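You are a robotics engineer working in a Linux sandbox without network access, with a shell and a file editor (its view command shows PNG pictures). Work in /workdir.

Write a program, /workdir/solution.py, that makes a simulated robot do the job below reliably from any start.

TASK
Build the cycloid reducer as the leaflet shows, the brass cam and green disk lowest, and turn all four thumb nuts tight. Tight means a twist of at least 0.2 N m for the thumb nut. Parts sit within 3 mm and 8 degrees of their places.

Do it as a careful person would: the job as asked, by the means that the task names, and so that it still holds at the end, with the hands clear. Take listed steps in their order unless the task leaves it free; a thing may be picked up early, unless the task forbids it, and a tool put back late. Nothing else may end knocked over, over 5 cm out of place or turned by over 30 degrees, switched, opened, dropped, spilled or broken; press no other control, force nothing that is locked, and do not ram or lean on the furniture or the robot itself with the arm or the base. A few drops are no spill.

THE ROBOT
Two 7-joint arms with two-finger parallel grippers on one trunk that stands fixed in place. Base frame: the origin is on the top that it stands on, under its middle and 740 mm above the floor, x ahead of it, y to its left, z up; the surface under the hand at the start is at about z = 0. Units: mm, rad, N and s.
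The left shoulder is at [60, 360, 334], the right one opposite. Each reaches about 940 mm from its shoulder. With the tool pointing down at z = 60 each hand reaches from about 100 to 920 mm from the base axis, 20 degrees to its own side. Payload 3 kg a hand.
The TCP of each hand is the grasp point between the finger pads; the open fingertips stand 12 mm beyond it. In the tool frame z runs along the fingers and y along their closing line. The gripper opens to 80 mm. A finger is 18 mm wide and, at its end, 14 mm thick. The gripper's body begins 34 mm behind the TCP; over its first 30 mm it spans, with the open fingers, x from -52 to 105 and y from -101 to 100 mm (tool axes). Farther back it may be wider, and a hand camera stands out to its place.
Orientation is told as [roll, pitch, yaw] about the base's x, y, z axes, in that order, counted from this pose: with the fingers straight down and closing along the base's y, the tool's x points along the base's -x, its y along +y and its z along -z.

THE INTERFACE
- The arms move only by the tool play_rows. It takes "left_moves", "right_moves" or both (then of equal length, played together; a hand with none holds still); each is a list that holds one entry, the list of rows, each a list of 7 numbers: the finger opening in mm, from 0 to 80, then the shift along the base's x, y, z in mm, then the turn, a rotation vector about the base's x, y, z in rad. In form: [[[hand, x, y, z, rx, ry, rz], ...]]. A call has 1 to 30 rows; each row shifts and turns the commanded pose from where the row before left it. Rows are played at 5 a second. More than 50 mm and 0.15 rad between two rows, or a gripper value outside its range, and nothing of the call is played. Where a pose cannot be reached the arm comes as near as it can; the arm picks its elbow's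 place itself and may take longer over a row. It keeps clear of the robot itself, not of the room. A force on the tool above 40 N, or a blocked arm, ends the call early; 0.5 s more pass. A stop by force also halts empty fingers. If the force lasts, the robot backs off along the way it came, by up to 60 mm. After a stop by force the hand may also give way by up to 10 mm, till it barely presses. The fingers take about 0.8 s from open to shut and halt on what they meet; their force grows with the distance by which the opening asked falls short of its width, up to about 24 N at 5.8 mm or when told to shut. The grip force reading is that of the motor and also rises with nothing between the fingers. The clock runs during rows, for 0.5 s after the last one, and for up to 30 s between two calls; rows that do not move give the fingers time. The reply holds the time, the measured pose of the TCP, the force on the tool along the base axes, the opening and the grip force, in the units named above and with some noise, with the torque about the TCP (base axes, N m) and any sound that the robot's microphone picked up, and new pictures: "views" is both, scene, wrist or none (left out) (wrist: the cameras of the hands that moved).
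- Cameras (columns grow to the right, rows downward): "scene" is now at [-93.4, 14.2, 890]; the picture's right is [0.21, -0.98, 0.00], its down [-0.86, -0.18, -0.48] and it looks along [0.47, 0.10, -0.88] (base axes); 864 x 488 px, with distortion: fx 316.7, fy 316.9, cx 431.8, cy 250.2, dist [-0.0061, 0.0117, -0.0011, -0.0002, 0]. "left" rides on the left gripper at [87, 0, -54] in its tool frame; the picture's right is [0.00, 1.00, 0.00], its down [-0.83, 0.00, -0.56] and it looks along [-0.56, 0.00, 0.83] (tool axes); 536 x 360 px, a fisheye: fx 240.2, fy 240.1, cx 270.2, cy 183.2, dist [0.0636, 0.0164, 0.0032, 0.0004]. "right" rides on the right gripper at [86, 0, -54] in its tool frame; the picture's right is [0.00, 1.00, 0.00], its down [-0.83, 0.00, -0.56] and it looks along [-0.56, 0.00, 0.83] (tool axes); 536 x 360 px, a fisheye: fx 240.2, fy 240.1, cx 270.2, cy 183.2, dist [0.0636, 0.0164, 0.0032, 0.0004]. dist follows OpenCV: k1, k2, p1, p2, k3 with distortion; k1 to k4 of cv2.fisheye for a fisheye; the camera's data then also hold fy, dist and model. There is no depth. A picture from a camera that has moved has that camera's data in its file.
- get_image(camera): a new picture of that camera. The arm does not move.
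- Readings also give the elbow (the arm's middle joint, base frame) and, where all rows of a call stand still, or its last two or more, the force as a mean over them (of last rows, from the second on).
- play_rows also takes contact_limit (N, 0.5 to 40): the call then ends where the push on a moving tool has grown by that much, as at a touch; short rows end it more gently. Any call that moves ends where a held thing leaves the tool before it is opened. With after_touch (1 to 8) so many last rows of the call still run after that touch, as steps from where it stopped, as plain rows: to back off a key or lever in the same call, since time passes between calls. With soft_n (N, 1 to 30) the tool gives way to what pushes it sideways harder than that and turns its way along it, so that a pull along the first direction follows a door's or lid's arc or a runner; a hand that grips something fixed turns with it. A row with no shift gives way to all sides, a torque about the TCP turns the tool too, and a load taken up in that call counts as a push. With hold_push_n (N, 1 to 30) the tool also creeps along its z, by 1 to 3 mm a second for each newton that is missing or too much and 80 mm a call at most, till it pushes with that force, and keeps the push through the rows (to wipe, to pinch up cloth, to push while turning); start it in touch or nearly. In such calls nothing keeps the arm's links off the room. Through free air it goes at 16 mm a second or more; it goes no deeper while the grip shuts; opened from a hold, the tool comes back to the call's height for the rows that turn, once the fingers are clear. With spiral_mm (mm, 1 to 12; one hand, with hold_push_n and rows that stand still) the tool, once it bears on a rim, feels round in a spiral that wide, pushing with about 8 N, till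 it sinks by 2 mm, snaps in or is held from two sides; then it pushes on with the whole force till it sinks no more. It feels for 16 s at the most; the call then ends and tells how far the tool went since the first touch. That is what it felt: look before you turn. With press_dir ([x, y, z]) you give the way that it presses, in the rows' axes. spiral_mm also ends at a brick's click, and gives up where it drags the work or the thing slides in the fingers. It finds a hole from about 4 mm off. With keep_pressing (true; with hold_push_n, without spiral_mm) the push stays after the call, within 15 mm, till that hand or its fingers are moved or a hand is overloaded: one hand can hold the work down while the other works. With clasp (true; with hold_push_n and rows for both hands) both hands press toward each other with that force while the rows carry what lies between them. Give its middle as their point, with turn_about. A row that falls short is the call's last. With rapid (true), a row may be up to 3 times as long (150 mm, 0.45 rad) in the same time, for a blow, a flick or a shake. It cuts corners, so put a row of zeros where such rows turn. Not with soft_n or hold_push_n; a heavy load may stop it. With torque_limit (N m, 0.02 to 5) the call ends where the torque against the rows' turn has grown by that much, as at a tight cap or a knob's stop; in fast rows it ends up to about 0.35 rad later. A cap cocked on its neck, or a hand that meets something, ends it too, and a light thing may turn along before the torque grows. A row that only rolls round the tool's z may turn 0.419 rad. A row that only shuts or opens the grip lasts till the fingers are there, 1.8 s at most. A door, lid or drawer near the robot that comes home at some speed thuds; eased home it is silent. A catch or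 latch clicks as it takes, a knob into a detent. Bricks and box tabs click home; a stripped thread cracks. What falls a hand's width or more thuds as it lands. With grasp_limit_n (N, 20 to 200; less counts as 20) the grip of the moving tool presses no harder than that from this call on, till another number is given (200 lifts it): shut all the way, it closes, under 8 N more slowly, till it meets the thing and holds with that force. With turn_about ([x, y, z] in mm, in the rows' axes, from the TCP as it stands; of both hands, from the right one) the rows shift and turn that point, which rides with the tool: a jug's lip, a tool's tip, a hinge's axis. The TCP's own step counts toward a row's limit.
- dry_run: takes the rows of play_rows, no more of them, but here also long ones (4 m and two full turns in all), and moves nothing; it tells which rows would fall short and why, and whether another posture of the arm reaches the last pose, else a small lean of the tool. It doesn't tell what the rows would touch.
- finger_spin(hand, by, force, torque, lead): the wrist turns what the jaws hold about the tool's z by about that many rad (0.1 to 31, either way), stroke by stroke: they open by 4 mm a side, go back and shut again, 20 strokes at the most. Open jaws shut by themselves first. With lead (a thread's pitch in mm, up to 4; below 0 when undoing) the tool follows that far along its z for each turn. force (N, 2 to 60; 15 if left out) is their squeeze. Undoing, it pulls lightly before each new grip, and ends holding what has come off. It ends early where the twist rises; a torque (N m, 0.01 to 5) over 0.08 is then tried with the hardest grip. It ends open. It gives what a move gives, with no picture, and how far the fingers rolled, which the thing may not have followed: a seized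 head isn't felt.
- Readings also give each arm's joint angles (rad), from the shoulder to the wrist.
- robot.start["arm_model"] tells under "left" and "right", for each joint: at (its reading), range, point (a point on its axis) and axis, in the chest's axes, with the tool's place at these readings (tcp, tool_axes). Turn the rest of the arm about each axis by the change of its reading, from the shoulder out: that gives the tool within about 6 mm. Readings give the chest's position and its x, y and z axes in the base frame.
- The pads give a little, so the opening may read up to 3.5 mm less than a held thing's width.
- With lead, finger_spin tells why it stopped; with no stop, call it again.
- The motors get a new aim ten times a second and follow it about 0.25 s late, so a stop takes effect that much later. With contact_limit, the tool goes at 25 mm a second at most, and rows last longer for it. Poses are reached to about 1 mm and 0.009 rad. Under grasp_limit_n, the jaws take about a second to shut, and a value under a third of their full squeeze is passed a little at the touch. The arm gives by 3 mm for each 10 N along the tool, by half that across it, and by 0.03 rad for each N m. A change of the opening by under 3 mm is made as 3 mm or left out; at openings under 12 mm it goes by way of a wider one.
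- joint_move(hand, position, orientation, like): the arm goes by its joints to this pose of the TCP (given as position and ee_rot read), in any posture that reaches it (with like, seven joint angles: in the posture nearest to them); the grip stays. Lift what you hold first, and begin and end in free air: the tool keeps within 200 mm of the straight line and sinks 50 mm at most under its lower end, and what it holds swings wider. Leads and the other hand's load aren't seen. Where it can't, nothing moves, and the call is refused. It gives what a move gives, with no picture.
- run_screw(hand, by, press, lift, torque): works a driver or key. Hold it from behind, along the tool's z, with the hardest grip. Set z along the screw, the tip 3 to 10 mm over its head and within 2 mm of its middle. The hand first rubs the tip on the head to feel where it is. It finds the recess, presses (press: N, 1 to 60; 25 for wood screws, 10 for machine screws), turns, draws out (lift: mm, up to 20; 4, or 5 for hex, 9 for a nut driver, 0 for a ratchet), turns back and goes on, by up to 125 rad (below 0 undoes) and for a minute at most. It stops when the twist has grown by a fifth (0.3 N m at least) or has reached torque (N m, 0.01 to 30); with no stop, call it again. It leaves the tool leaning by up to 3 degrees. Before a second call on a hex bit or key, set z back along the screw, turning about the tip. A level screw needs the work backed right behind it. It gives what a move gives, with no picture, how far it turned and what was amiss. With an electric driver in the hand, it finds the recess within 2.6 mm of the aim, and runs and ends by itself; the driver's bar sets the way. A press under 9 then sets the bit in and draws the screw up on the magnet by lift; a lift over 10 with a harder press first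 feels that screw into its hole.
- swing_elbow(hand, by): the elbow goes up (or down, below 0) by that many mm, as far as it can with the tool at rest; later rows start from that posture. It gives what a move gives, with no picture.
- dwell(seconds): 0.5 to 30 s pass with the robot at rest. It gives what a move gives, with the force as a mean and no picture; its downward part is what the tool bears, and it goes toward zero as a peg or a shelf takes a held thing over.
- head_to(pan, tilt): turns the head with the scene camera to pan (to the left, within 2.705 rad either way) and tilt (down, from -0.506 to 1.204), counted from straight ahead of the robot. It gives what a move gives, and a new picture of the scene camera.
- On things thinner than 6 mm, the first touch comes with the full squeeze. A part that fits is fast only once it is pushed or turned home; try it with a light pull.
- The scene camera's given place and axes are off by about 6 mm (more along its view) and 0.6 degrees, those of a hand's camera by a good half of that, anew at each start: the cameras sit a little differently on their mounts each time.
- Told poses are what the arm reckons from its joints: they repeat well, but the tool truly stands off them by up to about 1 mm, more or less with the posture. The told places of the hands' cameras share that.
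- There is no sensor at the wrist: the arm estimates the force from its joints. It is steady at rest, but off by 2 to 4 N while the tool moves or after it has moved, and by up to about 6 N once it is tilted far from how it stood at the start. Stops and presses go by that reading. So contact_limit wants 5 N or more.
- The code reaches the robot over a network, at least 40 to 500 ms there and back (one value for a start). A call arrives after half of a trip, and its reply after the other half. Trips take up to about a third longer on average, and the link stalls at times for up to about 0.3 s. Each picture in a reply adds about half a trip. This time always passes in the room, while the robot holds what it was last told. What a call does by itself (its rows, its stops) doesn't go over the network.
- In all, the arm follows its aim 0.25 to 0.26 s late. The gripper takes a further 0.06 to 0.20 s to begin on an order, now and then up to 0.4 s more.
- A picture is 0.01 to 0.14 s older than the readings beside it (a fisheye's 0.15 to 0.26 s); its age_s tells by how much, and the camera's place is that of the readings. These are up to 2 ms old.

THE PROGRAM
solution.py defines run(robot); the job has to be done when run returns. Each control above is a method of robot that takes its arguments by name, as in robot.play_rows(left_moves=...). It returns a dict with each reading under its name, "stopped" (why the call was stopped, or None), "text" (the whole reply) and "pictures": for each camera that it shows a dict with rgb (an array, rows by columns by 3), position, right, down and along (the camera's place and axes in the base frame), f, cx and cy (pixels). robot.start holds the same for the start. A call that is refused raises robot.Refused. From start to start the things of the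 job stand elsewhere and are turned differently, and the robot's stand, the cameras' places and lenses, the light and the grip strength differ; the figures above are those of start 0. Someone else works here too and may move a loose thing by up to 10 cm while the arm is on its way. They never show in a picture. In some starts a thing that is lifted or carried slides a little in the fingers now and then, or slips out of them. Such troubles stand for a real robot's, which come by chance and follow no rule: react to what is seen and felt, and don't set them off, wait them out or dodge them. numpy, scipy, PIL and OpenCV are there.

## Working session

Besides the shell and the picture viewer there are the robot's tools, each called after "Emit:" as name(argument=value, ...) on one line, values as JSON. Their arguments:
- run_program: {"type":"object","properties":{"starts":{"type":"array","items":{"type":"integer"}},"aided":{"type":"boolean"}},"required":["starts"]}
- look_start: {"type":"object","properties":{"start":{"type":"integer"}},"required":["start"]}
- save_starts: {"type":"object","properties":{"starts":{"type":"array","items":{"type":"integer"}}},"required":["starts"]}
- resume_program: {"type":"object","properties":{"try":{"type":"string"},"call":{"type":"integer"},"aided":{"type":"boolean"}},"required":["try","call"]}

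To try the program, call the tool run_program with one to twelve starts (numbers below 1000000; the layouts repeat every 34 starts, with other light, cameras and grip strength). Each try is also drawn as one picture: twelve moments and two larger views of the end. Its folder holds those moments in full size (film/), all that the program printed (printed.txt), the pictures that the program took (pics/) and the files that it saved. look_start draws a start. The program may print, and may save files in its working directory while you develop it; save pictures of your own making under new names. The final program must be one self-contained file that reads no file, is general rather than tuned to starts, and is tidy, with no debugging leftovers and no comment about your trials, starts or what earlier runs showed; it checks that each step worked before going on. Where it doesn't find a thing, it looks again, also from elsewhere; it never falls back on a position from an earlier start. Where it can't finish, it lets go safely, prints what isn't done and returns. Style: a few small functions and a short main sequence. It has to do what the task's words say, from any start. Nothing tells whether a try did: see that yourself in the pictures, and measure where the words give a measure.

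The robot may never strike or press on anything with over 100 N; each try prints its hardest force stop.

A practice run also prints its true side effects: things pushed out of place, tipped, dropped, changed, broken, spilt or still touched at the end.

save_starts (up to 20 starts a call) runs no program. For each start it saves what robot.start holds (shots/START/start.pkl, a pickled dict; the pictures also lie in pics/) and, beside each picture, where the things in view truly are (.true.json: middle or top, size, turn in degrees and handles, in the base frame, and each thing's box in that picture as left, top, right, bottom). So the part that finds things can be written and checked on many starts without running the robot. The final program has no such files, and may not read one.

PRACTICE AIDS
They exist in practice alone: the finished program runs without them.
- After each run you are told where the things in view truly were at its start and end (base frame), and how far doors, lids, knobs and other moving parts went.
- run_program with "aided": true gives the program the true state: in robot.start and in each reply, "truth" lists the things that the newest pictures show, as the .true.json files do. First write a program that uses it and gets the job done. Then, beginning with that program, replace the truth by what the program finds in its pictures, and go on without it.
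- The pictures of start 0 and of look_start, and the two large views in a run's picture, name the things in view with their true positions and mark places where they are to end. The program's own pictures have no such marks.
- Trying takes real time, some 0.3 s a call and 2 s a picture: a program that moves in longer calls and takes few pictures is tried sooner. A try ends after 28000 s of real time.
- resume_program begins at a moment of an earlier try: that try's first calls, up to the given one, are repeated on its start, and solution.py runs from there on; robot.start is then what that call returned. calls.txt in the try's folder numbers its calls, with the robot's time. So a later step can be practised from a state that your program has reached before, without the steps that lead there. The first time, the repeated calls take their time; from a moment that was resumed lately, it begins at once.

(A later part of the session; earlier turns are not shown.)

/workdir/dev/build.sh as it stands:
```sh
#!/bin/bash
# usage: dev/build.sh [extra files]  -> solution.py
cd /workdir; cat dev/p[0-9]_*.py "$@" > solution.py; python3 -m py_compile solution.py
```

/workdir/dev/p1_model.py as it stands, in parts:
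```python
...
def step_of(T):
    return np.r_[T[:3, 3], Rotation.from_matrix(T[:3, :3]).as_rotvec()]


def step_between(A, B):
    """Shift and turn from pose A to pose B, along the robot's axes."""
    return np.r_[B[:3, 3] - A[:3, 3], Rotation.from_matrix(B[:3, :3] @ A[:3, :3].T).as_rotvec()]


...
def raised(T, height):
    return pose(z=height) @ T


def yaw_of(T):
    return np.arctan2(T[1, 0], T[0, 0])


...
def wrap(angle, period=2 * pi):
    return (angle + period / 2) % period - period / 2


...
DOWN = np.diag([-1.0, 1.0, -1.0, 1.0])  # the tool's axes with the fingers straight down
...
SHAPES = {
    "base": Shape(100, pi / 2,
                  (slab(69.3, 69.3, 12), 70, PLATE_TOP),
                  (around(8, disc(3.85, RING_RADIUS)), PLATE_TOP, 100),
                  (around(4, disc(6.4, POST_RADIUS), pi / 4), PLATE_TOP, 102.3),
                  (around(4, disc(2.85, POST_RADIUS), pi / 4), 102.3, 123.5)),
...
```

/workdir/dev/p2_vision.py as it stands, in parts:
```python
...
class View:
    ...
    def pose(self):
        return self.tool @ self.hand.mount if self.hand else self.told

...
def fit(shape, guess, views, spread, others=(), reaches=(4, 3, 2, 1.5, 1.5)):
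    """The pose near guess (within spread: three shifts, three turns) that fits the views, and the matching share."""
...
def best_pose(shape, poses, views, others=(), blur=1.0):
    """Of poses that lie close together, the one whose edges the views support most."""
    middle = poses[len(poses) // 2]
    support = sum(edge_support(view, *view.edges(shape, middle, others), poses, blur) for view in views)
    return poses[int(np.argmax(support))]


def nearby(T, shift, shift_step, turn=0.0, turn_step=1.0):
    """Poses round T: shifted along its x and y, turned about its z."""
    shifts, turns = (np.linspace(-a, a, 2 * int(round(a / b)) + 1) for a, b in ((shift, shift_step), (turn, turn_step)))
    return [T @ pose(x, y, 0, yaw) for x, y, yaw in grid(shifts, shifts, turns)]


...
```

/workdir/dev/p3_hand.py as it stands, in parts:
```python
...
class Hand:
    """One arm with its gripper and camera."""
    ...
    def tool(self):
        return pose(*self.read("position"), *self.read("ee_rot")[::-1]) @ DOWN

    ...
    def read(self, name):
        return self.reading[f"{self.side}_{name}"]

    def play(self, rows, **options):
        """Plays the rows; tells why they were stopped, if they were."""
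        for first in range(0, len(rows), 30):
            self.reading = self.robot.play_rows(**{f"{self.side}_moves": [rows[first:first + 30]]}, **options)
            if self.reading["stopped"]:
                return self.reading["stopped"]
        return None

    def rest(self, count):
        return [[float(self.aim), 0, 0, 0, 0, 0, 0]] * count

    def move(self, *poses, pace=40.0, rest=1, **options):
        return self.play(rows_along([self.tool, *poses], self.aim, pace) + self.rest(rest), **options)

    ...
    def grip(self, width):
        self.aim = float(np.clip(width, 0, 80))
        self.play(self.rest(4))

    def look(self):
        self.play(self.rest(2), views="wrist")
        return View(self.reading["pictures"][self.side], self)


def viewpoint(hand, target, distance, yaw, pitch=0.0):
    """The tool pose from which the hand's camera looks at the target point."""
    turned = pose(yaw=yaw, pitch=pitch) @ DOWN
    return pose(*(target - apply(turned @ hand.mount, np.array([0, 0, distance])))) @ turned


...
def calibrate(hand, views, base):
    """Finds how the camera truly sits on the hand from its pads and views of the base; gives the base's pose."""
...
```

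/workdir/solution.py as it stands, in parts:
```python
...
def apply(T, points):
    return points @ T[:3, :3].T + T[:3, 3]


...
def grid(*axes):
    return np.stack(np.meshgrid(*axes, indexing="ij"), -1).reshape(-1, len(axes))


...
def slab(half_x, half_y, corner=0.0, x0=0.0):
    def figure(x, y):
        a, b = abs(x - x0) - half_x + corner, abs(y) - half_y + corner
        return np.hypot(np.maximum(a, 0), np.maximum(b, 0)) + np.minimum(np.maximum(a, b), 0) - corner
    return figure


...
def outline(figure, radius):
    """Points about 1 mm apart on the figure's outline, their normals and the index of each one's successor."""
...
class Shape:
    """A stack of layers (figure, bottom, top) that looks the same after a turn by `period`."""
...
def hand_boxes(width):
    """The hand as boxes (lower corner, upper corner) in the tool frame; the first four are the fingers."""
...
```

```bash
cd /workdir; cat dev/x1.py dev/off.py dev/sheet.py dev/cam.py dev/t_cal.py
```

```text
np.set_printoptions(precision=2,suppress=True,linewidth=170)
LEVEL=(5,5,3,0.003,0.003,0.2)
def st(h,msg=''):
    print(msg,'pos',h.read('position'),'rot',h.read('ee_rot'),'F',h.read('contact_force'),'w',h.width,'g',h.read('finger_force'),h.reading['stopped'])
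def run(robot):
    L=Hand(robot,'left'); R=Hand(robot,'right')
    R.move(pose(400,-350,300)@DOWN)
    L.reading=R.reading
    views=[]
    for yaw,pitch in ((0,0.15),(-0.8,0),(-1.6,0.1),(-2.4,0)):
        L.move(viewpoint(L,np.array([310,150,85.]),165,yaw,pitch)); views.append(L.look())
    base=calibrate(L,views,pose(313,147,0,0.02))
    L.move(pose(380,350,220)@DOWN)
    g=pose(354,548,100)@DOWN
    L.move(g)
    for d in ((0,0,0),(0.5,0,0),(1,0,0),(0.5,0,0),(0.5,.4,0),(0.5,0,0),(0,0,-20),(0,0,-40)):
        t=pose(*d)@g
        for k in range(3):
            L.move(t); print(d,k,step_between(t,L.tool)*(1,1,1,1000,1000,1000))
    vs=[]
    for p in (pose(400,548,70),pose(354,548,40)):
        L.move(p@DOWN); vs.append(L.look())
    D,q=fit(SHAPES['green disk'],pose(354,548,0,np.radians(-170)),vs,LEVEL); print('disk',q,step_of(D))
    # touch the table
    L.grip(0)
    L.move(pose(440,548,60)@DOWN,pose(440,548,18)@DOWN); st(L)
    for k in range(10):
        L.play([[0,0,0,-1,0,0,0]]+L.rest(3)); st(L,k); print(L.reading.get('left_mean force'))
    L.move(pose(440,548,60)@DOWN)
    for pitch in (0.5,):
        L.move(pose(440,548,40,0,pitch)@DOWN,pose(440,548,19,0,pitch)@DOWN); st(L)
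        for k in range(9):
            L.play([[0,0,0,-1,0,0,0]]+L.rest(3)); st(L,k)
        L.move(pose(440,548,60)@DOWN)
    # wedge grip
    for pitch,depth in ((0.5,4),(0.7,5),(0.3,3)):
        yaw0=yaw_of(D)+LOBE*np.round((0.0-yaw_of(D)-pi/7*3)/LOBE)
        D=pose(*D[:3,3],yaw0)
        mid=D@pose(yaw=3*pi/7)@pose(29*cos(3*pi/7))
        low=np.array([-9*cos(pitch)+0*sin(pitch),0,0])
        G=pose(pitch=pitch)@DOWN
        tip=apply(G,np.array([-9,0,12.]))
        shift=depth*(1/np.tan(pitch)-np.tan(pitch))/2
        G=mid@pose(-tip[0]+shift,0,9-depth-tip[2])@G
        L.grip(42.5)
        L.move(raised(G,25)); L.move(raised(G,depth+2),pace=10); L.settle(raised(G,depth+2)); st(L,'above')
        L.move(G,pace=2,contact_limit=6); st(L,'in'); print('goal',G[:3,3])
        v=L.look()
        L.grip(0); st(L,'closed')
        L.move(raised(L.tool,30),pace=10); st(L,'lifted'); v=L.look()
        D2,q=fit(SHAPES['green disk'],raised(D,30),[v],FREE); print('in hand',q,step_of(inv(D)@D2)*(1,1,1,57,57,57))
        L.play(L.rest(25)); v=L.look()
        D2,q=fit(SHAPES['green disk'],raised(D,30),[v],FREE); print('in hand',q,step_of(inv(D)@D2)*(1,1,1,57,57,57))
        L.move(raised(G,0.5),pace=5,contact_limit=6); L.grip(42.5); L.move(raised(G,30),pace=10)
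        v=L.look(); D=best_pose(SHAPES['green disk'],nearby(D,8,1,.2,.04),[v]); D,q=fit(SHAPES['green disk'],D,[v],LEVEL); print('disk',q,step_of(D))
# offline helpers: exec the library, rebuild Views from saved runs
import pickle,sys,glob,json,time
exec(''.join(open(f).read() for f in sorted(glob.glob('/workdir/dev/p[0-9]_*.py'))))
np.set_printoptions(precision=2,suppress=True,linewidth=170)
def loadpic(p):
    c=json.load(open(p.replace('.png','.json'))); c['rgb']=cv2.imread(p)[:,:,::-1].copy(); return c
class FakeRobot:
    def __init__(s,n): s.start=pickle.load(open(f'/workdir/shots/{n}/start.pkl','rb'))
def mkview(p,h,w=80):
    h.reading=dict(h.reading); h.reading[h.side+'_gripper_width']=w; return View(loadpic(p),h)
def overlay(v,items,k=3,box=None,gain=1.3,others=()):
    im=cv2.resize(np.clip(v.rgb*gain,0,255).astype('uint8'),None,fx=k,fy=k,interpolation=cv2.INTER_CUBIC)
    for shape,T in items:
        P,_=v.edges(shape,T,others)
        for u in v.project(apply(T,P)): cv2.circle(im,tuple(np.round((u+.5)*k-.5).astype(int)),0 if k<4 else 1,(255,0,255),-1)
    if box: im=im[box[1]*k:box[3]*k,box[0]*k:box[2]*k]
    return np.ascontiguousarray(im[:,:,::-1])
import cv2,glob,sys,numpy as np
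# sheet.py run first last cols [scale] [x0 y0 x1 y1]
fs=sorted(glob.glob(f'runs/{sys.argv[1]}*/pics/*.png')); fs=[f for f in fs if 'scene' not in f]
a,b,c=map(int,sys.argv[2:5]); fs=fs[a:b or None]; k=float(sys.argv[5]) if len(sys.argv)>5 else 1
box=list(map(int,sys.argv[6:10])) or [0,0,536,360]
ims=[cv2.resize(np.clip(cv2.imread(f)[box[1]:box[3],box[0]:box[2]]*1.3,0,255).astype('uint8'),None,fx=k,fy=k,interpolation=cv2.INTER_CUBIC) for f in fs]
for i,f in zip(ims,fs): cv2.putText(i,f.split('/')[-1][:-4],(5,15),0,.5,(0,255,255),1)
while len(ims)%c: ims.append(ims[0]*0)
cv2.imwrite('pics/a.png',np.vstack([np.hstack(ims[i:i+c]) for i in range(0,len(ims),c)]))
import numpy as np, cv2, json
def load(p):
    c=json.load(open(p.replace('.png','.json')))
    c['rgb']=cv2.imread(p)[:,:,::-1].copy()
    for k in ('position','right','down','along','dist'): c[k]=np.array(c[k],float)
    return c
def axes(c): return np.array([c['right'],c['down'],c['along']],float)
def project(c,P):
    P=np.asarray(P,float); q=(P-c['position'])@axes(c).T
    d=c['dist']
    if c['model']=='fisheye':
        r=np.hypot(q[...,0],q[...,1])+1e-9; t=np.arctan2(r,q[...,2]); t2=t*t
        s=t*(1+t2*(d[0]+t2*(d[1]+t2*(d[2]+t2*d[3]))))/r
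        x,y=q[...,0]*s,q[...,1]*s
    else:
        a,b=q[...,0]/q[...,2],q[...,1]/q[...,2]; r2=a*a+b*b
        k=1+r2*(d[0]+r2*(d[1]+r2*d[4]))
        x=a*k+2*d[2]*a*b+d[3]*(r2+2*a*a); y=b*k+d[2]*(r2+2*b*b)+2*d[3]*a*b
    return np.stack([c['f']*x+c['cx'],c['fy']*y+c['cy']],-1)
def ray(c,uv):
    uv=np.asarray(uv,float).reshape(-1,1,2)
    K=np.array([[c['f'],0,c['cx']],[0,c['fy'],c['cy']],[0,0,1]])
    if c['model']=='fisheye': n=cv2.fisheye.undistortPoints(uv,K,np.array(c['dist'],float))
    else: n=cv2.undistortPoints(uv,K,np.array(c['dist'],float))
    n=n.reshape(-1,2); d=np.c_[n,np.ones(len(n))]@axes(c)
    return d/np.linalg.norm(d,axis=1,keepdims=True)
def onz(c,uv,z):
    d=ray(c,uv); return c['position']+d*((z-c['position'][2])/d[:,2])[:,None]
def triang(cs,uvs):
    A=np.zeros((3,3));b=np.zeros(3)
    for c,uv in zip(cs,uvs):
        d=ray(c,uv)[0];M=np.eye(3)-np.outer(d,d);A+=M;b+=M@c['position']
    return np.linalg.solve(A,b)
def ortho(c,cen,z,half,res):
    n=int(round(2*half/res)); g=(np.arange(n)-(n-1)/2)*res
    X=cen[0]-g[:,None]+0*g[None,:]; Y=cen[1]-g[None,:]+0*g[:,None]
    uv=project(c,np.stack([X,Y,0*X+z],-1)).astype(np.float32)
    return cv2.remap(c['rgb'],uv[...,0],uv[...,1],cv2.INTER_CUBIC)
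HE0={'right':[-.48,2.89,-4.71,.85,-.37,-.24],'left':[-3.03,-.69,-.83,-.1,-.3,-.05]}
def load0(p):
    from scipy.spatial.transform import Rotation as Rot
    v=load(p); he=np.array(HE0['left' if 'left' in p else 'right']); A=axes(v)
    v['position']=v['position']+he[:3]@A; v['right'],v['down'],v['along']=Rot.from_rotvec(he[3:]/100).as_matrix()@A
    return v
def draw(v,curves,k=4,box=None,gain=1.5):
    im=cv2.resize(np.clip(v['rgb']*gain,0,255).astype('uint8'),None,fx=k,fy=k,interpolation=cv2.INTER_CUBIC)
    for P in curves:
        for u in project(v,P): cv2.circle(im,tuple(np.round((u+.5)*k-.5).astype(int)),1,(0,255,0),-1)
    if box: im=im[box[1]*k:box[3]*k,box[0]*k:box[2]*k]
    return im[:,:,::-1]
exec(open('dev/off.py').read())
r=FakeRobot(0)
for s in ('right','left'):
    fs=sorted(glob.glob(f'runs/007_start0/pics/*{s}.png'))[1:]
    for sel in (range(11),(0,2,4,6),(1,4,8)):
        h=Hand(r,s); t=time.time()
        calibrate(h,[mkview(fs[i],h,79.9) for i in sel],pose(313,147,0,.02)); print(time.time()-t)
```

View /workdir/start0/pics/000_scene.png

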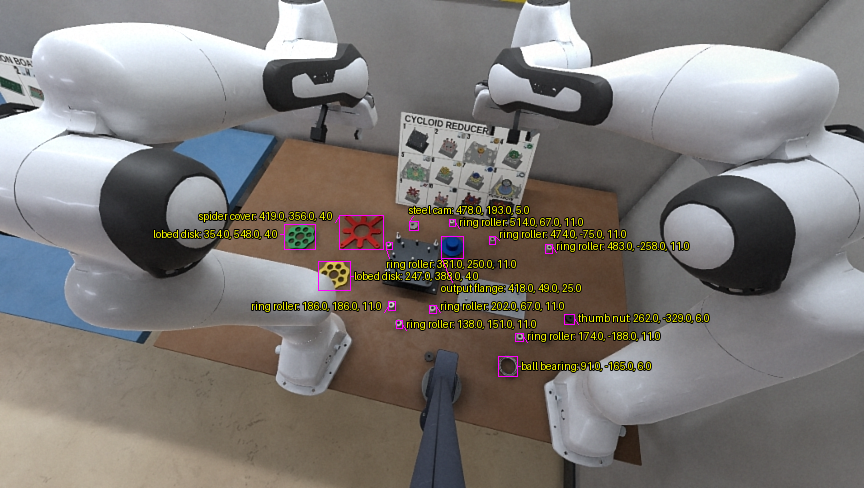

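```bash
cd /workdir; ls shots/0 shots/0/pics; cat shots/0/pics/*scene.true.json | head -c 5000; echo; cat runs/008_start0/printed.txt | tail -30; ls runs/008_start0
```

```text
shots/0:
pics
start.pkl

shots/0/pics:
000_left.json
000_left.png
000_left.true.json
000_right.json
000_right.png
000_right.true.json
000_scene.json
000_scene.png
000_scene.true.json
{"time_s": 0.0, "things": [{"name": "ring roller", "centre": [474.0, -75.0, 11.0], "size": [18.0, 18.0, 22.0], "yaw": -143.0, "tilt": 0, "foot_top_z": [0.0, 22.0], "box": [489, 236, 495, 244]}, {"name": "ring roller", "centre": [381.0, 250.0, 11.0], "size": [18.0, 18.0, 22.0], "yaw": 65.0, "tilt": 0, "foot_top_z": [0.0, 22.0], "box": [386, 242, 392, 249]}, {"name": "ring roller", "centre": [483.0, -258.0, 11.0], "size": [18.0, 18.0, 22.0], "yaw": 158.0, "tilt": 0, "foot_top_z": [0.0, 22.0], "box": [545, 244, 552, 253]}, {"name": "ring roller", "centre": [174.0, -188.0, 11.0], "size": [18.0, 18.0, 22.0], "yaw": 86.0, "tilt": 0, "foot_top_z": [0.0, 22.0], "box": [515, 333, 523, 341]}, {"name": "ring roller", "centre": [186.0, 186.0, 11.0], "size": [18.0, 18.0, 22.0], "yaw": -83.0, "tilt": 0, "foot_top_z": [0.0, 22.0], "box": [388, 301, 395, 310]}, {"name": "ring roller", "centre": [138.0, 151.0, 11.0], "size": [18.0, 18.0, 22.0], "yaw": 52.0, "tilt": 0, "foot_top_z": [0.0, 22.0], "box": [396, 320, 402, 328]}, {"name": "ring roller", "centre": [202.0, 67.0, 11.0], "size": [18.0, 18.0, 22.0], "yaw": -37.0, "tilt": 0, "foot_top_z": [0.0, 22.0], "box": [429, 305, 436, 313]}, {"name": "ring roller", "centre": [514.0, 67.0, 11.0], "size": [18.0, 18.0, 22.0], "yaw": 7.0, "tilt": 0, "foot_top_z": [0.0, 22.0], "box": [449, 219, 455, 226]}, {"name": "brass cam", "centre": [202.0, 590.0, 5.0], "size": [30.0, 30.0, 9.0], "yaw": 43.0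, "tilt": 0, "foot_top_z": [0.0, 9.0]}, {"name": "lobed disk", "centre": [354.0, 548.0, 4.0], "size": [95.0, 97.0, 9.0], "yaw": -170.0, "tilt": 0, "foot_top_z": [0.0, 9.0], "box": [284, 224, 315, 249]}, {"name": "steel cam", "centre": [478.0, 193.0, 5.0], "size": [30.0, 30.0, 9.0], "yaw": 58.0, "tilt": 0, "foot_top_z": [0.0, 9.0], "box": [409, 221, 418, 230]}, {"name": "lobed disk", "centre": [247.0, 388.0, 4.0], "size": [95.0, 97.0, 9.0], "yaw": -9.0, "tilt": 0, "foot_top_z": [0.0, 9.0], "box": [318, 261, 350, 290]}, {"name": "output flange", "centre": [418.0, 49.0, 25.0], "size": [74.0, 74.0, 50.0], "yaw": 168.0, "tilt": 0, "foot_top_z": [0.0, 50.0], "box": [441, 236, 463, 258]}, {"name": "ball bearing", "centre": [91.0, -165.0, 6.0], "size": [52.0, 52.0, 12.0], "yaw": -36.0, "tilt": 0, "foot_top_z": [0.0, 12.0], "box": [498, 356, 517, 376]}, {"name": "spider cover", "centre": [419.0, 356.0, 4.0], "size": [132.0, 132.0, 8.0], "yaw": -168.0, "tilt": 0, "foot_top_z": [0.0, 8.0], "box": [339, 215, 383, 249]}, {"name": "thumb nut", "centre": [262.0, -329.0, 6.0], "size": [26.0, 26.0, 12.0], "yaw": -37.0, "tilt": 0, "foot_top_z": [0.0, 12.0], "box": [564, 314, 574, 324]}]}
3 pos [441.3, 548.4, 15.4] rot [-0.002, 0.501, 0.0] F [1.3, -1.9, -0.7] w 0.0 g 19.6 None
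4 pos [441.3, 548.4, 15.4] rot [-0.002, 0.501, 0.0] F [0.3, -2.0, 1.9] w 0.0 g 18.8 None
5 pos [441.3, 548.4, 15.4] rot [-0.002, 0.503, 0.0] F [-0.8, -2.5, 5.1] w 0.0 g 19.0 None
6 pos [441.3, 548.4, 15.4] rot [-0.002, 0.503, 0.0] F [-1.8, -2.8, 8.3] w 0.0 g 18.9 None
7 pos [441.3, 548.4, 15.4] rot [-0.002, 0.503, 0.0] F [-2.9, -3.3, 11.6] w 0.0 g 19.2 None
8 pos [441.3, 548.4, 15.4] rot [-0.002, 0.503, 0.0] F [-4.0, -3.6, 14.8] w 0.0 g 18.8 None
above pos [360.0, 548.4, 25.4] rot [-0.002, 0.503, 0.187] F [1.2, -1.5, -0.5] w 42.2 g 0.1 None
in pos [360.4, 548.9, 19.1] rot [0.0, 0.496, 0.183] F [1.8, -1.4, 2.2] w 42.5 g 0.2 None
goal [359.9  548.48  19.12]
closed pos [359.9, 548.7, 19.7] rot [0.0, 0.498, 0.183] F [0.8, -1.8, 3.9] w 39.8 g 23.7 None
lifted pos [360.1, 548.8, 37.2] rot [0.0, 0.496, 0.183] F [-0.4, -1.5, -0.8] w 0.0 g 0.0 stopped in row 3 (left hand): the held thing left the tool; the commanded pose is now the measured one
in hand 0.16971713810316139 [ 0.09  0.31 28.79 -0.98  0.32  0.17]
in hand 0.17077175697865354 [ 0.18  0.3  28.49 -0.86  0.29  0.02]
disk 0.8772782503037667 [354.65 542.53  -0.27   0.    -0.    -1.15]
above pos [363.4, 544.5, 25.1] rot [-0.005, 0.698, 0.194] F [0.4, -1.9, -1.1] w 42.5 g 0.0 None
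in pos [362.3, 544.3, 19.4] rot [-0.003, 0.698, 0.194] F [0.9, -0.4, -0.4] w 42.5 g 0.1 None
goal [362.66 544.12  18.71]
closed pos [362.7, 544.4, 19.6] rot [0.007, 0.698, 0.203] F [-0.2, -1.5, 4.2] w 39.1 g 24.4 None
lifted pos [362.0, 544.3, 48.8] rot [0.007, 0.698, 0.201] F [1.8, -1.7, -2.1] w 38.8 g 23.3 None
in hand 0.7697642163661581 [-0.36 -0.61 28.74  1.46 -0.76  0.43]
in hand 0.18661971830985916 [ 0.31  0.14 28.42  0.04  1.22 -0.01]
disk 0.26265389876880985 [359.3  547.24   0.2    0.     0.    -0.96]
above pos [364.6, 549.4, 25.6] rot [0.002, 0.297, 0.388] F [1.1, -0.8, 0.2] w 42.2 g 0.1 None
in pos [364.7, 549.6, 23.5] rot [0.002, 0.297, 0.386] F [1.6, -0.7, 0.9] w 42.2 g 0.1 stopped in row 4 (left hand): the force on the tool changed by as much as was asked; the commanded pose now lies on the row's line, as far along as the tool got
goal [364.66 549.41  20.32]
closed pos [364.6, 549.6, 23.5] rot [0.002, 0.297, 0.388] F [1.4, -0.8, 0.3] w 0.0 g 19.2 None
lifted pos [364.3, 548.8, 52.9] rot [0.002, 0.297, 0.386] F [1.3, -1.2, -1.1] w 0.0 g 18.7 None
in hand 0.13004484304932734 [ 0.18  0.07 29.85  0.16  0.31  0.17]
in hand 0.13004484304932734 [ 0.06  0.04 29.6  -0.05 -0.01  0.22]
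disk 0.21588366890380314 [360.01 547.42   1.68  -0.    -0.    -0.98]
calls.txt
film
film.png
pics
printed.txt
solution.py
```

```bash
cd /workdir; cat > dev/x2.py <<'EOF'

np.set_printoptions(precision=2,suppress=True,linewidth=170)
LEVEL=(5,5,3,0.003,0.003,0.2)
S6=(1,1,1,57.3,57.3,57.3)
def st(h,msg=''):
    print('   ',msg,'pos',h.read('position'),'rot',h.read('ee_rot'),'F',h.read('contact_force'),'M',h.read('moment'),'w',h.width,'g',h.read('finger_force'),(h.reading['stopped'] or '')[:60])
def travel(h,T,z=200):
    A=h.tool; a=A.copy(); b=T.copy(); a[2,3]=max(z,A[2,3]); b[2,3]=max(z,T[2,3])
    y0,y1=yaw_of(A@DOWN),yaw_of(T@DOWN)
    mid=pose(*(a[:3,3]+b[:3,3])/2,(y0+y1)/2)@DOWN
    return h.move(a,mid,b,T)
def pick(h,kind,guess,yaw,opening,tip,offset=0):
    """tip: height of the fingertips over the part's bottom; offset: along the closing line"""
    sh=SHAPES[kind]
    def G(T): return pose(*T[:3,3],yaw)@pose(0,offset,tip+12)@DOWN
    h.aim=opening
    travel(h,G(guess)@pose(-55,0,-sh.height-25)); v1=h.look()
    T=best_pose(sh,nearby(guess,5,1,0.1 if sh.period else 0,0.05),[v1]); T,q=fit(sh,T,[v1],LEVEL)
    h.move(raised(G(T),sh.height-tip+12)); v2=h.look()
    T,q=fit(sh,T,[v1,v2],LEVEL); print(kind,'found',round(q,2),step_of(T)*S6,'truth',step_of(guess)*S6)
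    h.move(G(T),pace=12,contact_limit=8); st(h,'down')
    v3=h.look()
    T3,q=fit(sh,T,[v1,v2,v3],LEVEL); print('    3 views',round(q,2),step_of(inv(T)@T3)*S6)
    held=inv(h.tool)@T3
    h.grip(0); st(h,'shut')
    h.move(raised(h.tool,25),pace=12); st(h,'lifted'); v=h.look()
    T4,q=fit(sh,v.tool@held,[v],(1,1,.5,.02,.02,.03)); print('    in hand',round(q,2),step_of(held)[:3],step_of(inv(v.tool)@T4)[:3],step_of(inv(v.tool@held)@T4)*S6)
    return inv(v.tool)@T4
def hover(h,kind,held,base,goal,height,built):
    sh=SHAPES[kind]
    travel(h,raised(base@goal,height+12)@inv(held)); v=h.look()
    T,q=fit(sh,v.tool@held,[v],(1,1,.5,.02,.02,.03)); print('    in hand',round(q,2),step_of(inv(v.tool@held)@T)*S6)
    B,q=fit(SHAPES['base'],base,[v],(2,2,2,.004,.004,.01),[(sh,T)]+[(SHAPES[k],base@p) for k,p in built]); print('    base',round(q,2),step_of(inv(base)@B)*S6)
    h.move(raised(B@goal,height)@inv(held),pace=6); print('    err',step_between(raised(B@goal,height),h.tool@held)*S6)
    return B
def lower(h,held,goal,limit=8):
    h.move(goal@inv(held),pace=3,contact_limit=limit); st(h,'lowered'); print('    short',step_between(goal,h.tool@held)*S6)
def leave(h,width):
    h.grip(width); st(h,'open'); h.move(raised(h.tool,45),pace=15); return h.look()
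def calib(L,R):
    bases={}
    for h,o,park,yaws in ((L,R,pose(400,-350,300),(0,-.8,-1.6,-2.4)),(R,L,pose(380,450,300),(0,.8,1.6,2.4))):
        o.play(o.rest(1)); o.move(park@DOWN); h.reading=o.reading
        views=[]
        for yaw,pitch in zip(yaws,(.15,0,.1,0)):
            h.move(viewpoint(h,np.array([310,150,85.]),165,yaw,pitch)); views.append(h.look())
        bases[h.side]=calibrate(h,views,pose(313,147,0,0.02))
        h.move(raised(h.tool,60)); 
    return bases
def P(x,y,yaw=0): return pose(x,y,0,np.radians(yaw))
EOF
cat > dev/x2m.py <<'EOF'
def run(robot):
    L=Hand(robot,'left'); R=Hand(robot,'right')
    bases=calib(L,R); built=[]
    for h,spots in ((R,[(474,-75,0),(483,-258,7),(174,-188,6),(202,67,5),(514,67,1)]),(L,[(381,250,2),(186,186,3),(138,151,4)])):
        h.play(h.rest(1))
        for n,(x,y,k) in enumerate(spots):
            yaw={(202,67):pi/2,(514,67):pi/2,(381,250):-1.2,(186,186):-pi/2,(138,151):-pi/2}.get((x,y),0.3)
            if (x,y)==(514,67): yaw=pi
            if (x,y)==(186,186): yaw=-pi*1.0
            if (x,y)==(202,67): yaw=pi*1.0
            held=pick(h,'roller',P(x,y),yaw,34,8)
            a=k*pi/4
            ty=(a if k%2==0 else a)
            ty=wrap(ty-(0.8 if h is R else -0.8),pi)+(0.8 if h is R else -0.8)
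            goal=pose(56*cos(a),56*sin(a),78,ty-yaw_of(DOWN@held)); 
            B=hover(h,'roller',held,bases[h.side],goal,25,built)
            lower(h,held,raised(B@goal,0.5)); leave(h,30); built.append(('roller',goal))
        travel(h,pose(400,-350 if h is R else 400,250)@DOWN)
EOF
dev/build.sh dev/x2.py dev/x2m.py
```

```text
(no output)
```

```bash
cd /workdir; cat > dev/p4_plan.py <<'EOF'


# ---------------------------------------------------------------- keeping clear

BODY = Shape(110, pi, (slab(63, 85), 0, 6), (slab(53, 56), 6, 70), *SHAPES["base"].layers)


@lru_cache(None)
def surface(shape):
    """Points a few mm apart on the shape's walls and top faces."""
    points = []
    for figure, z0, z1 in shape.layers:
        rim = outline(figure, shape.radius)[0][::2 + shape.radius // 50]
        face = grid(*[np.arange(-shape.radius, shape.radius, 7.0)] * 2)
        face = face[figure(*face.T) < 0]
        points += [np.c_[rim, np.full(len(rim), z)] for z in np.linspace(z1, z0, 2 + int(z1 - z0) // 12)]
        points.append(np.c_[face, np.full(len(face), z1)])
    return np.vstack(points)


def clearance(tool, width, points):
    """The least distance of the points from the hand and from the space it sweeps when it backs off."""
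    boxes = hand_boxes(width)
    boxes[:, 0, 2] = -300
    local = apply(inv(tool), points[norm(points[:, :2] - tool[:2, 3], axis=1) < 220])[:, None]
    beyond = np.maximum(boxes[:, 0] - local, local - boxes[:, 1])
    return (norm(np.maximum(beyond, 0), axis=2) + np.minimum(beyond.max(2), 0)).min(initial=50.0)
EOF
cat > dev/x2m.py <<'EOF'
TRUTH=[('roller',474,-75,0),('roller',381,250,0),('roller',483,-258,0),('roller',174,-188,0),('roller',186,186,0),('roller',138,151,0),('roller',202,67,0),('roller',514,67,0),
('brass cam',202,590,43),('green disk',354,548,-170),('steel cam',478,193,58),('yellow disk',247,388,-9),('flange',418,49,168),('bearing',91,-165,-36),('cover',419,356,-168),('nut',262,-329,-37)]
def obstacles(x,y,gone=()):
    pts=[apply(pose(310,150),surface(BODY))]
    pts+=[apply(P(a,b,c),surface(SHAPES[k])) for k,a,b,c in TRUTH if (a,b)!=(x,y) and (a,b) not in gone]
    u,v=grid(np.linspace(0,1,40),np.linspace(0,1,30)).T
    pts.append(np.c_[533+22*u+162*v,268-418*u,257*v])
    return np.vstack(pts)
def best_yaw(h,x,y,tip,opening,gone=()):
    pts=obstacles(x,y,gone); mid=0.8 if h.side=='right' else -0.8
    mid+=np.arctan2(y-h.shoulder[1],x-h.shoulder[0])
    c=[(min(min(clearance(pose(x,y,tip+12,a)@DOWN,opening,pts),clearance(pose(x,y,tip+12,a)@DOWN@pose(-55,0,-47),opening,pts)),15)-abs(a-mid),a) for a in mid+np.arange(-2.6,2.6,0.1)]
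    print('yaw',max(c)); return max(c)[1]
if __name__=='__main__':
    class H: pass
    for s,sy in (('left',360),('right',-360)):
        h=H(); h.side=s; h.shoulder=(60,sy)
        for k,x,y,_ in TRUTH: print(s,k,x,y,end=' '); best_yaw(h,x,y,8 if k=='roller' else 2,2*SHAPES[k].radius+14 if SHAPES[k].radius<30 else 50)
EOF
dev/build.sh dev/x2.py dev/x2m.py; time python3 solution.py
```

```text
left roller 474 -75 yaw (np.float64(14.400000000000002), np.float64(-2.2101281031336217))
left roller 381 250 yaw (np.float64(-9.674463444726811), np.float64(-1.430138055746569))
left roller 483 -258 yaw (np.float64(14.999999999999998), np.float64(-1.7705721095668128))
left roller 174 -188 yaw (np.float64(14.999999999999998), np.float64(-2.1656924402932702))
left roller 186 186 yaw (np.float64(-6.988672531354749), np.float64(-0.8440534255838468))
left roller 138 151 yaw (np.float64(12.329380818548596), np.float64(-2.313599632139538))
left roller 202 67 yaw (np.float64(-2.4999999999999996), np.float64(-1.719510725400727))
left roller 514 67 yaw (np.float64(-4.906767102462327), np.float64(0.32688336047352573))
left brass cam 202 590 yaw (np.float64(14.999999999999998), np.float64(0.21768715236847225))
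left green disk 354 548 yaw (np.float64(14.999999999999998), np.float64(-0.2310729838173856))
left steel cam 478 193 yaw (np.float64(2.845401200866249), np.float64(-0.48009383588164023))
left yellow disk 247 388 yaw (np.float64(14.999999999999998), np.float64(-0.6513715586606901))
left flange 418 49 yaw (np.float64(1.7516153679931357), np.float64(-1.6152592947018976))
left bearing 91 -165 yaw (np.float64(14.999999999999998), np.float64(-2.311817190103429))
left cover 419 356 yaw (np.float64(14.999999999999998), np.float64(-0.8111416002366435))
left nut 262 -329 yaw (np.float64(14.999999999999998), np.float64(-2.085609460826943))
right roller 474 -75 yaw (np.float64(14.099999999999998), np.float64(2.3029021631494153))
right roller 381 250 yaw (np.float64(-6.71033520725147), np.float64(1.6863859653253404))
right roller 483 -258 yaw (np.float64(14.999999999999998), np.float64(1.0366176539484948))
right roller 174 -188 yaw (np.float64(14.999999999999998), np.float64(1.7854818888152186))
right roller 186 186 yaw (np.float64(-9.929167151363673), np.float64(0.3439974787410116))
right roller 138 151 yaw (np.float64(12.383151075070945), np.float64(3.9193236414806814))
right roller 202 67 yaw (np.float64(-3.3000000000000003), np.float64(3.0497485129712616))
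right roller 514 67 yaw (np.float64(-5.506896551724141), np.float64(0.25476076088051736))
right brass cam 202 590 yaw (np.float64(14.999999999999998), np.float64(2.2224211531541394))
right green disk 354 548 yaw (np.float64(14.999999999999998), np.float64(2.0576605360852973))
right steel cam 478 193 yaw (np.float64(1.7153049528441673), np.float64(-0.47645548570282203))
right yellow disk 247 388 yaw (np.float64(14.999999999999998), np.float64(2.125817663668035))
right flange 418 49 yaw (np.float64(0.30449508898162847), np.float64(-0.04820674309152739))
right bearing 91 -165 yaw (np.float64(14.999999999999998), np.float64(2.2131412643149724))
right cover 419 356 yaw (np.float64(14.999999999999998), np.float64(1.9060320236742363))
right nut 262 -329 yaw (np.float64(14.999999999999998), np.float64(0.9522773046029065))
real	0m6.478s
user	0m6.343s
sys	0m0.203s
```

```bash
cd /workdir; python3 - <<'EOF'
s=open('dev/x2.py').read()
a=s.index('def pick('); b=s.index('def hover(')
s=s[:a]+'''def back(T,d): return T@pose(z=-d)
def pick(h,kind,guess,G,opening):
    """G: tool pose at the guess"""
    sh=SHAPES[kind]; rel=inv(guess)@G
    h.aim=opening; print(kind,h.side,step_of(guess)*S6)
    travel(h,back(G,110)); v1=h.look()
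    T=best_pose(sh,nearby(guess,5,1,0.1 if sh.period else 0,0.05),[v1]); T,q=fit(sh,T,[v1],LEVEL if sh.period else (5,5,1,.003,.003,.001))
    h.move(back(T@rel,max(40,sh.height))); v2=h.look()
    T,q=fit(sh,T,[v1,v2],LEVEL if sh.period else (5,5,3,.003,.003,.001)); print('    found',round(q,2),step_of(inv(guess)@T)*S6)
    h.move(T@rel,pace=12,contact_limit=8); st(h,'down')
    v3=h.look()
    T3,q=fit(sh,T,[v1,v2,v3],LEVEL if sh.period else (5,5,3,.003,.003,.001)); print('    3 views',round(q,2),step_of(inv(T)@T3)*S6)
    held=inv(h.tool)@T3
    h.grip(0); st(h,'shut')
    h.move(raised(h.tool,4),back(raised(h.tool,4),25),pace=12); st(h,'lifted'); v=h.look()
    T4,q=fit(sh,v.tool@held,[v],(1,1,.5,.02,.02,.03)); print('    in hand',round(q,2),step_of(held)[:3],step_of(inv(v.tool)@T4)[:3],step_of(inv(v.tool@held)@T4)*S6)
    h.move(back(h.tool,80))
    return inv(v.tool)@T4
'''+s[b:]
s=s.replace("mid=pose(*(a[:3,3]+b[:3,3])/2,(y0+y1)/2)@DOWN","c=0.8 if h.side=='right' else -0.8; y0,y1=(wrap(y-c-np.arctan2(X[1,3]-h.shoulder[1],X[0,3]-60))+c+np.arctan2(X[1,3]-h.shoulder[1],X[0,3]-60) for y,X in ((y0,A),(y1,T)))\n    mid=pose(*(a[:3,3]+b[:3,3])/2,(y0+y1)/2)@DOWN")
open('dev/x2.py','w').write(s)
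s=open('dev/x2m.py').read()
s=s[:s.index('def best_yaw')]+'''def jmid(h,x,y): return (0.8 if h.side=='right' else -0.8)+np.arctan2(y-h.shoulder[1],x-h.shoulder[0])
def best_grasp(h,x,y,tip,opening,gone=()):
    pts=obstacles(x,y,gone); mid=jmid(h,x,y); c=[]
    for pitch in (0,0.25,-0.25,.45,-.45):
        for a in mid+np.arange(-2.6,2.6,0.13):
            G=pose(x,y,tip+12*cos(pitch)+9*abs(sin(pitch)),a,pitch)@DOWN
            c.append((min(clearance(G,opening,pts),6)-0.5*abs(a-mid)-6*abs(pitch),a,pitch,G))
    b=max(c,key=lambda t:t[0]); print('grasp',np.round(b[:3],2)); return b[3]
def best_goal(h,held,base,goals,opening,built):
    pts=np.vstack([apply(base,surface(BODY))]+[apply(base@p,surface(SHAPES[k])) for k,p in built]); c=[]
    for g in goals:
        G=base@g@inv(held); off=abs(wrap(yaw_of(G@DOWN)-jmid(h,*G[:2,3])))
        if off<2.6: c.append((min(clearance(G,opening,pts),6)-.5*off,g))
    b=max(c,key=lambda t:t[0]); print('    goal',round(b[0],1),step_of(b[1])*S6); return b[1]
def run(robot):
    L=Hand(robot,'left'); R=Hand(robot,'right')
    bases=calib(L,R); built=[]; gone=[]
    print('BASES',{k:v.tolist() for k,v in bases.items()},'MOUNTS',{h.side:h.mount.tolist() for h in (L,R)})
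    for h,spots in ((R,[(474,-75,0),(483,-258,7),(174,-188,6),(202,67,5),(514,67,1)]),(L,[(138,151,4),(381,250,2),(186,186,3)])):
        h.play(h.rest(1))
        for n,(x,y,k) in enumerate(spots):
            held=pick(h,'roller',P(x,y),best_grasp(h,x,y,8,32,gone),32); gone.append((x,y))
            a=k*pi/4
            goal=best_goal(h,held,bases[h.side],[pose(56*cos(a),56*sin(a),78,t) for t in np.arange(0,2*pi,0.1)],26,built)
            B=hover(h,'roller',held,bases[h.side],goal,25,built)
            lower(h,held,raised(B@goal,0.5)); leave(h,26); built.append(('roller',goal))
        travel(h,pose(400,-350 if h is R else 400,250)@DOWN)
'''
open('dev/x2m.py','w').write(s)
s=open('dev/x2.py').read()
s=s.replace("h.move(raised(h.tool,45),pace=15)","h.move(back(h.tool,45),pace=15)")
open('dev/x2.py','w').write(s)
EOF
dev/build.sh dev/x2.py dev/x2m.py
```

```text
(no output)
```

Emit:
run_program(starts=[0], aided=true)

```text
start 0: the program ran to its end; ended at 273 s after 162 calls; force stops 0; side effects: none; picture: runs/009_start0/film.png
truly, at the start (base frame, mm): ring roller middle [474.0, -75.0, 11.0], turned -143.0 degrees; ring roller middle [381.0, 250.0, 11.0], turned 65.0 degrees; ring roller middle [483.0, -258.0, 11.0], turned 158.0 degrees; ring roller middle [174.0, -188.0, 11.0], turned 86.0 degrees; ring roller middle [186.0, 186.0, 11.0], turned -83.0 degrees; ring roller middle [138.0, 151.0, 11.0], turned 52.0 degrees; ring roller middle [202.0, 67.0, 11.0], turned -37.0 degrees; ring roller middle [514.0, 67.0, 11.0], turned 7.0 degrees; brass cam middle [202.0, 590.0, 5.0], turned 43.0 degrees; lobed disk middle [354.0, 548.0, 4.0], turned -170.0 degrees; steel cam middle [478.0, 193.0, 5.0], turned 58.0 degrees;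 lobed disk middle [247.0, 388.0, 4.0], turned -9.0 degrees; output flange middle [418.0, 49.0, 25.0], turned 168.0 degrees; ball bearing middle [91.0, -165.0, 6.0], turned -36.0 degrees; spider cover middle [419.0, 356.0, 4.0], turned -168.0 degrees; thumb nut middle [262.0, -329.0, 6.0], turned -37.0 degrees
truly, at the end (base frame, mm): ring roller middle [366.0, 150.0, 89.0], turned -120.0 degrees; ring roller middle [370.0, 252.0, 9.0], turned 97.0 degrees; ring roller middle [350.0, 110.0, 89.0], turned -97.0 degrees; ring roller middle [174.0, -188.0, 11.0], turned 86.0 degrees; ring roller middle [186.0, 186.0, 11.0], turned -83.0 degrees; ring roller middle [138.0, 151.0, 11.0], turned 52.0 degrees; ring roller middle [270.0, 111.0, 89.0], turned 78.0 degrees; ring roller middle [350.0, 190.0, 89.0], turned 30.0 degrees; lobed disk middle [354.0, 548.0, 4.0], turned -170.0 degrees; steel cam middle [478.0, 193.0, 5.0], turned 58.0 degrees; lobed disk middle [247.0, 388.0, 4.0], turned -9.0 degrees; output flange middle [418.0, 49.0, 25.0], turned 168.0 degrees; ball bearing middle [91.0, -165.0, 6.0], turned -36.0 degrees; spider cover middle [419.0, 356.0, 4.0], turned -168.0 degrees; thumb nut middle [262.0, -329.0, 6.0], turned -37.0 degrees; thumb nut middle [190.0, -259.0, 6.0], turned -10.0 degrees
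.2 
    short [ 1.58 -0.25  0.23  0.08 -0.17  0.34]
    open pos [369.3, 330.3, 338.8] rot [0.005, 0.0, -0.901] F [1.0, -0.1, 0.4] M [-0.04, -0.03, 0.18] w 25.8 g 0.1 
grasp [ 3.17 -1.39 -0.45]
roller left [381. 250.   0.   0.   0.   0.]
    found 0.8 [-0.04 -0.02 -0.48 -0.06 -0.01 -0.  ]
    down pos [381.1, 250.2, 22.5] rot [0.002, -0.455, -1.396] F [-0.8, -0.7, -0.9] M [-0.07, -0.02, 0.2] w 32.0 g 0.0 
    3 views 0.74 [-0.18  0.68  0.5   0.01 -0.01 -0.  ]
    shut pos [381.2, 250.3, 22.5] rot [-0.003, -0.455, -1.393] F [-1.0, -0.6, -0.7] M [-0.02, -0.05, 0.14] w 17.3 g 24.2 
    lifted pos [379.9, 260.7, 49.0] rot [-0.003, -0.455, -1.393] F [-0.3, -1.1, -1.9] M [-0.01, -0.09, 0.24] w 17.3 g 24.2 
    in hand 0.81 [10.3  -0.29 20.11] [ 9.23 -0.14 20.69] [ 0.36 -1.17 -0.05  0.98 -0.11 -0.07]
    goal 6.0 [ 0. 56. 78.  0.  0.  0.]
    in hand 0.89 [ 0.12 -0.04 -0.12  1.11  0.35 -0.11]
    base 0.85 [-0.25  0.83  0.2   0.15  0.21 -0.16]
    err [ 6.98  9.8  68.96  4.8   0.97  0.05]
    lowered pos [317.7, 211.5, 124.0] rot [-0.015, -0.433, -1.391] F [-0.9, -1.2, -0.6] M [0.02, 0.05, 0.11] w 17.3 g 23.9 stopped in row 27 (left hand): the force on the tool changed
    short [ 6.97  5.54 23.15  1.87  0.74 -0.21]
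    open pos [316.4, 211.4, 123.8] rot [-0.015, -0.433, -1.391] F [-0.8, -1.5, -1.0] M [0.12, 0.07, 0.14] w 26.2 g 0.1 
grasp [ 4.05 -0.83 -0.25]
roller left [186. 186.   0.   0.   0.   0.]
    found 0.86 [ 0.46 -1.3  -0.54 -0.03  0.04 -0.  ]
    down pos [317.7, 212.6, 133.7] rot [-0.023, -0.428, -1.375] F [-0.9, -0.6, -1.3] M [-0.09, 0.02, 0.24] w 32.3 g 0.1 
    3 views 0.9 [-0.44 -0.49 -0.36 -0.03  0.04 -0.  ]
    shut pos [317.6, 212.6, 133.7] rot [-0.023, -0.428, -1.375] F [-0.8, -0.9, -1.2] M [-0.07, 0.03, 0.25] w 0.0 g 17.8 
    lifted pos [318.6, 212.5, 137.9] rot [-0.023, -0.428, -1.374] F [-1.8, -0.9, -1.8] M [-0.16, -0.18, 0.26] w 0.0 g 17.9 
    in hand 0.51 [  53.82 -131.71  126.46] [  55.49 -132.3   125.88] [-0.92  1.62 -0.16 -0.   -0.21  0.  ]
    goal 6.0 [-39.6   39.6   78.     0.     0.    11.46]
    in hand 0.06 [-0.08 -0.    0.02  0.   -0.04 -0.  ]
    base 0.82 [-0.06  0.8  -0.04  0.11  0.11  0.01]
    err [-0.52  0.86 -0.06  0.01 -0.01 -0.24]
    lowered pos [395.4, 242.2, 212.4] rot [-0.026, -0.424, -1.168] F [-0.7, -0.4, 0.9] M [0.0, -0.12, 0.17] w 0.0 g 18.0 
    short [-0.05  0.19  0.04  0.01 -0.01  0.17]
    open pos [395.4, 242.1, 212.4] rot [-0.026, -0.424, -1.168] F [-0.7, -0.3, 0.9] M [-0.01, -0.11, 0.17] w 25.8 g 0.2
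```

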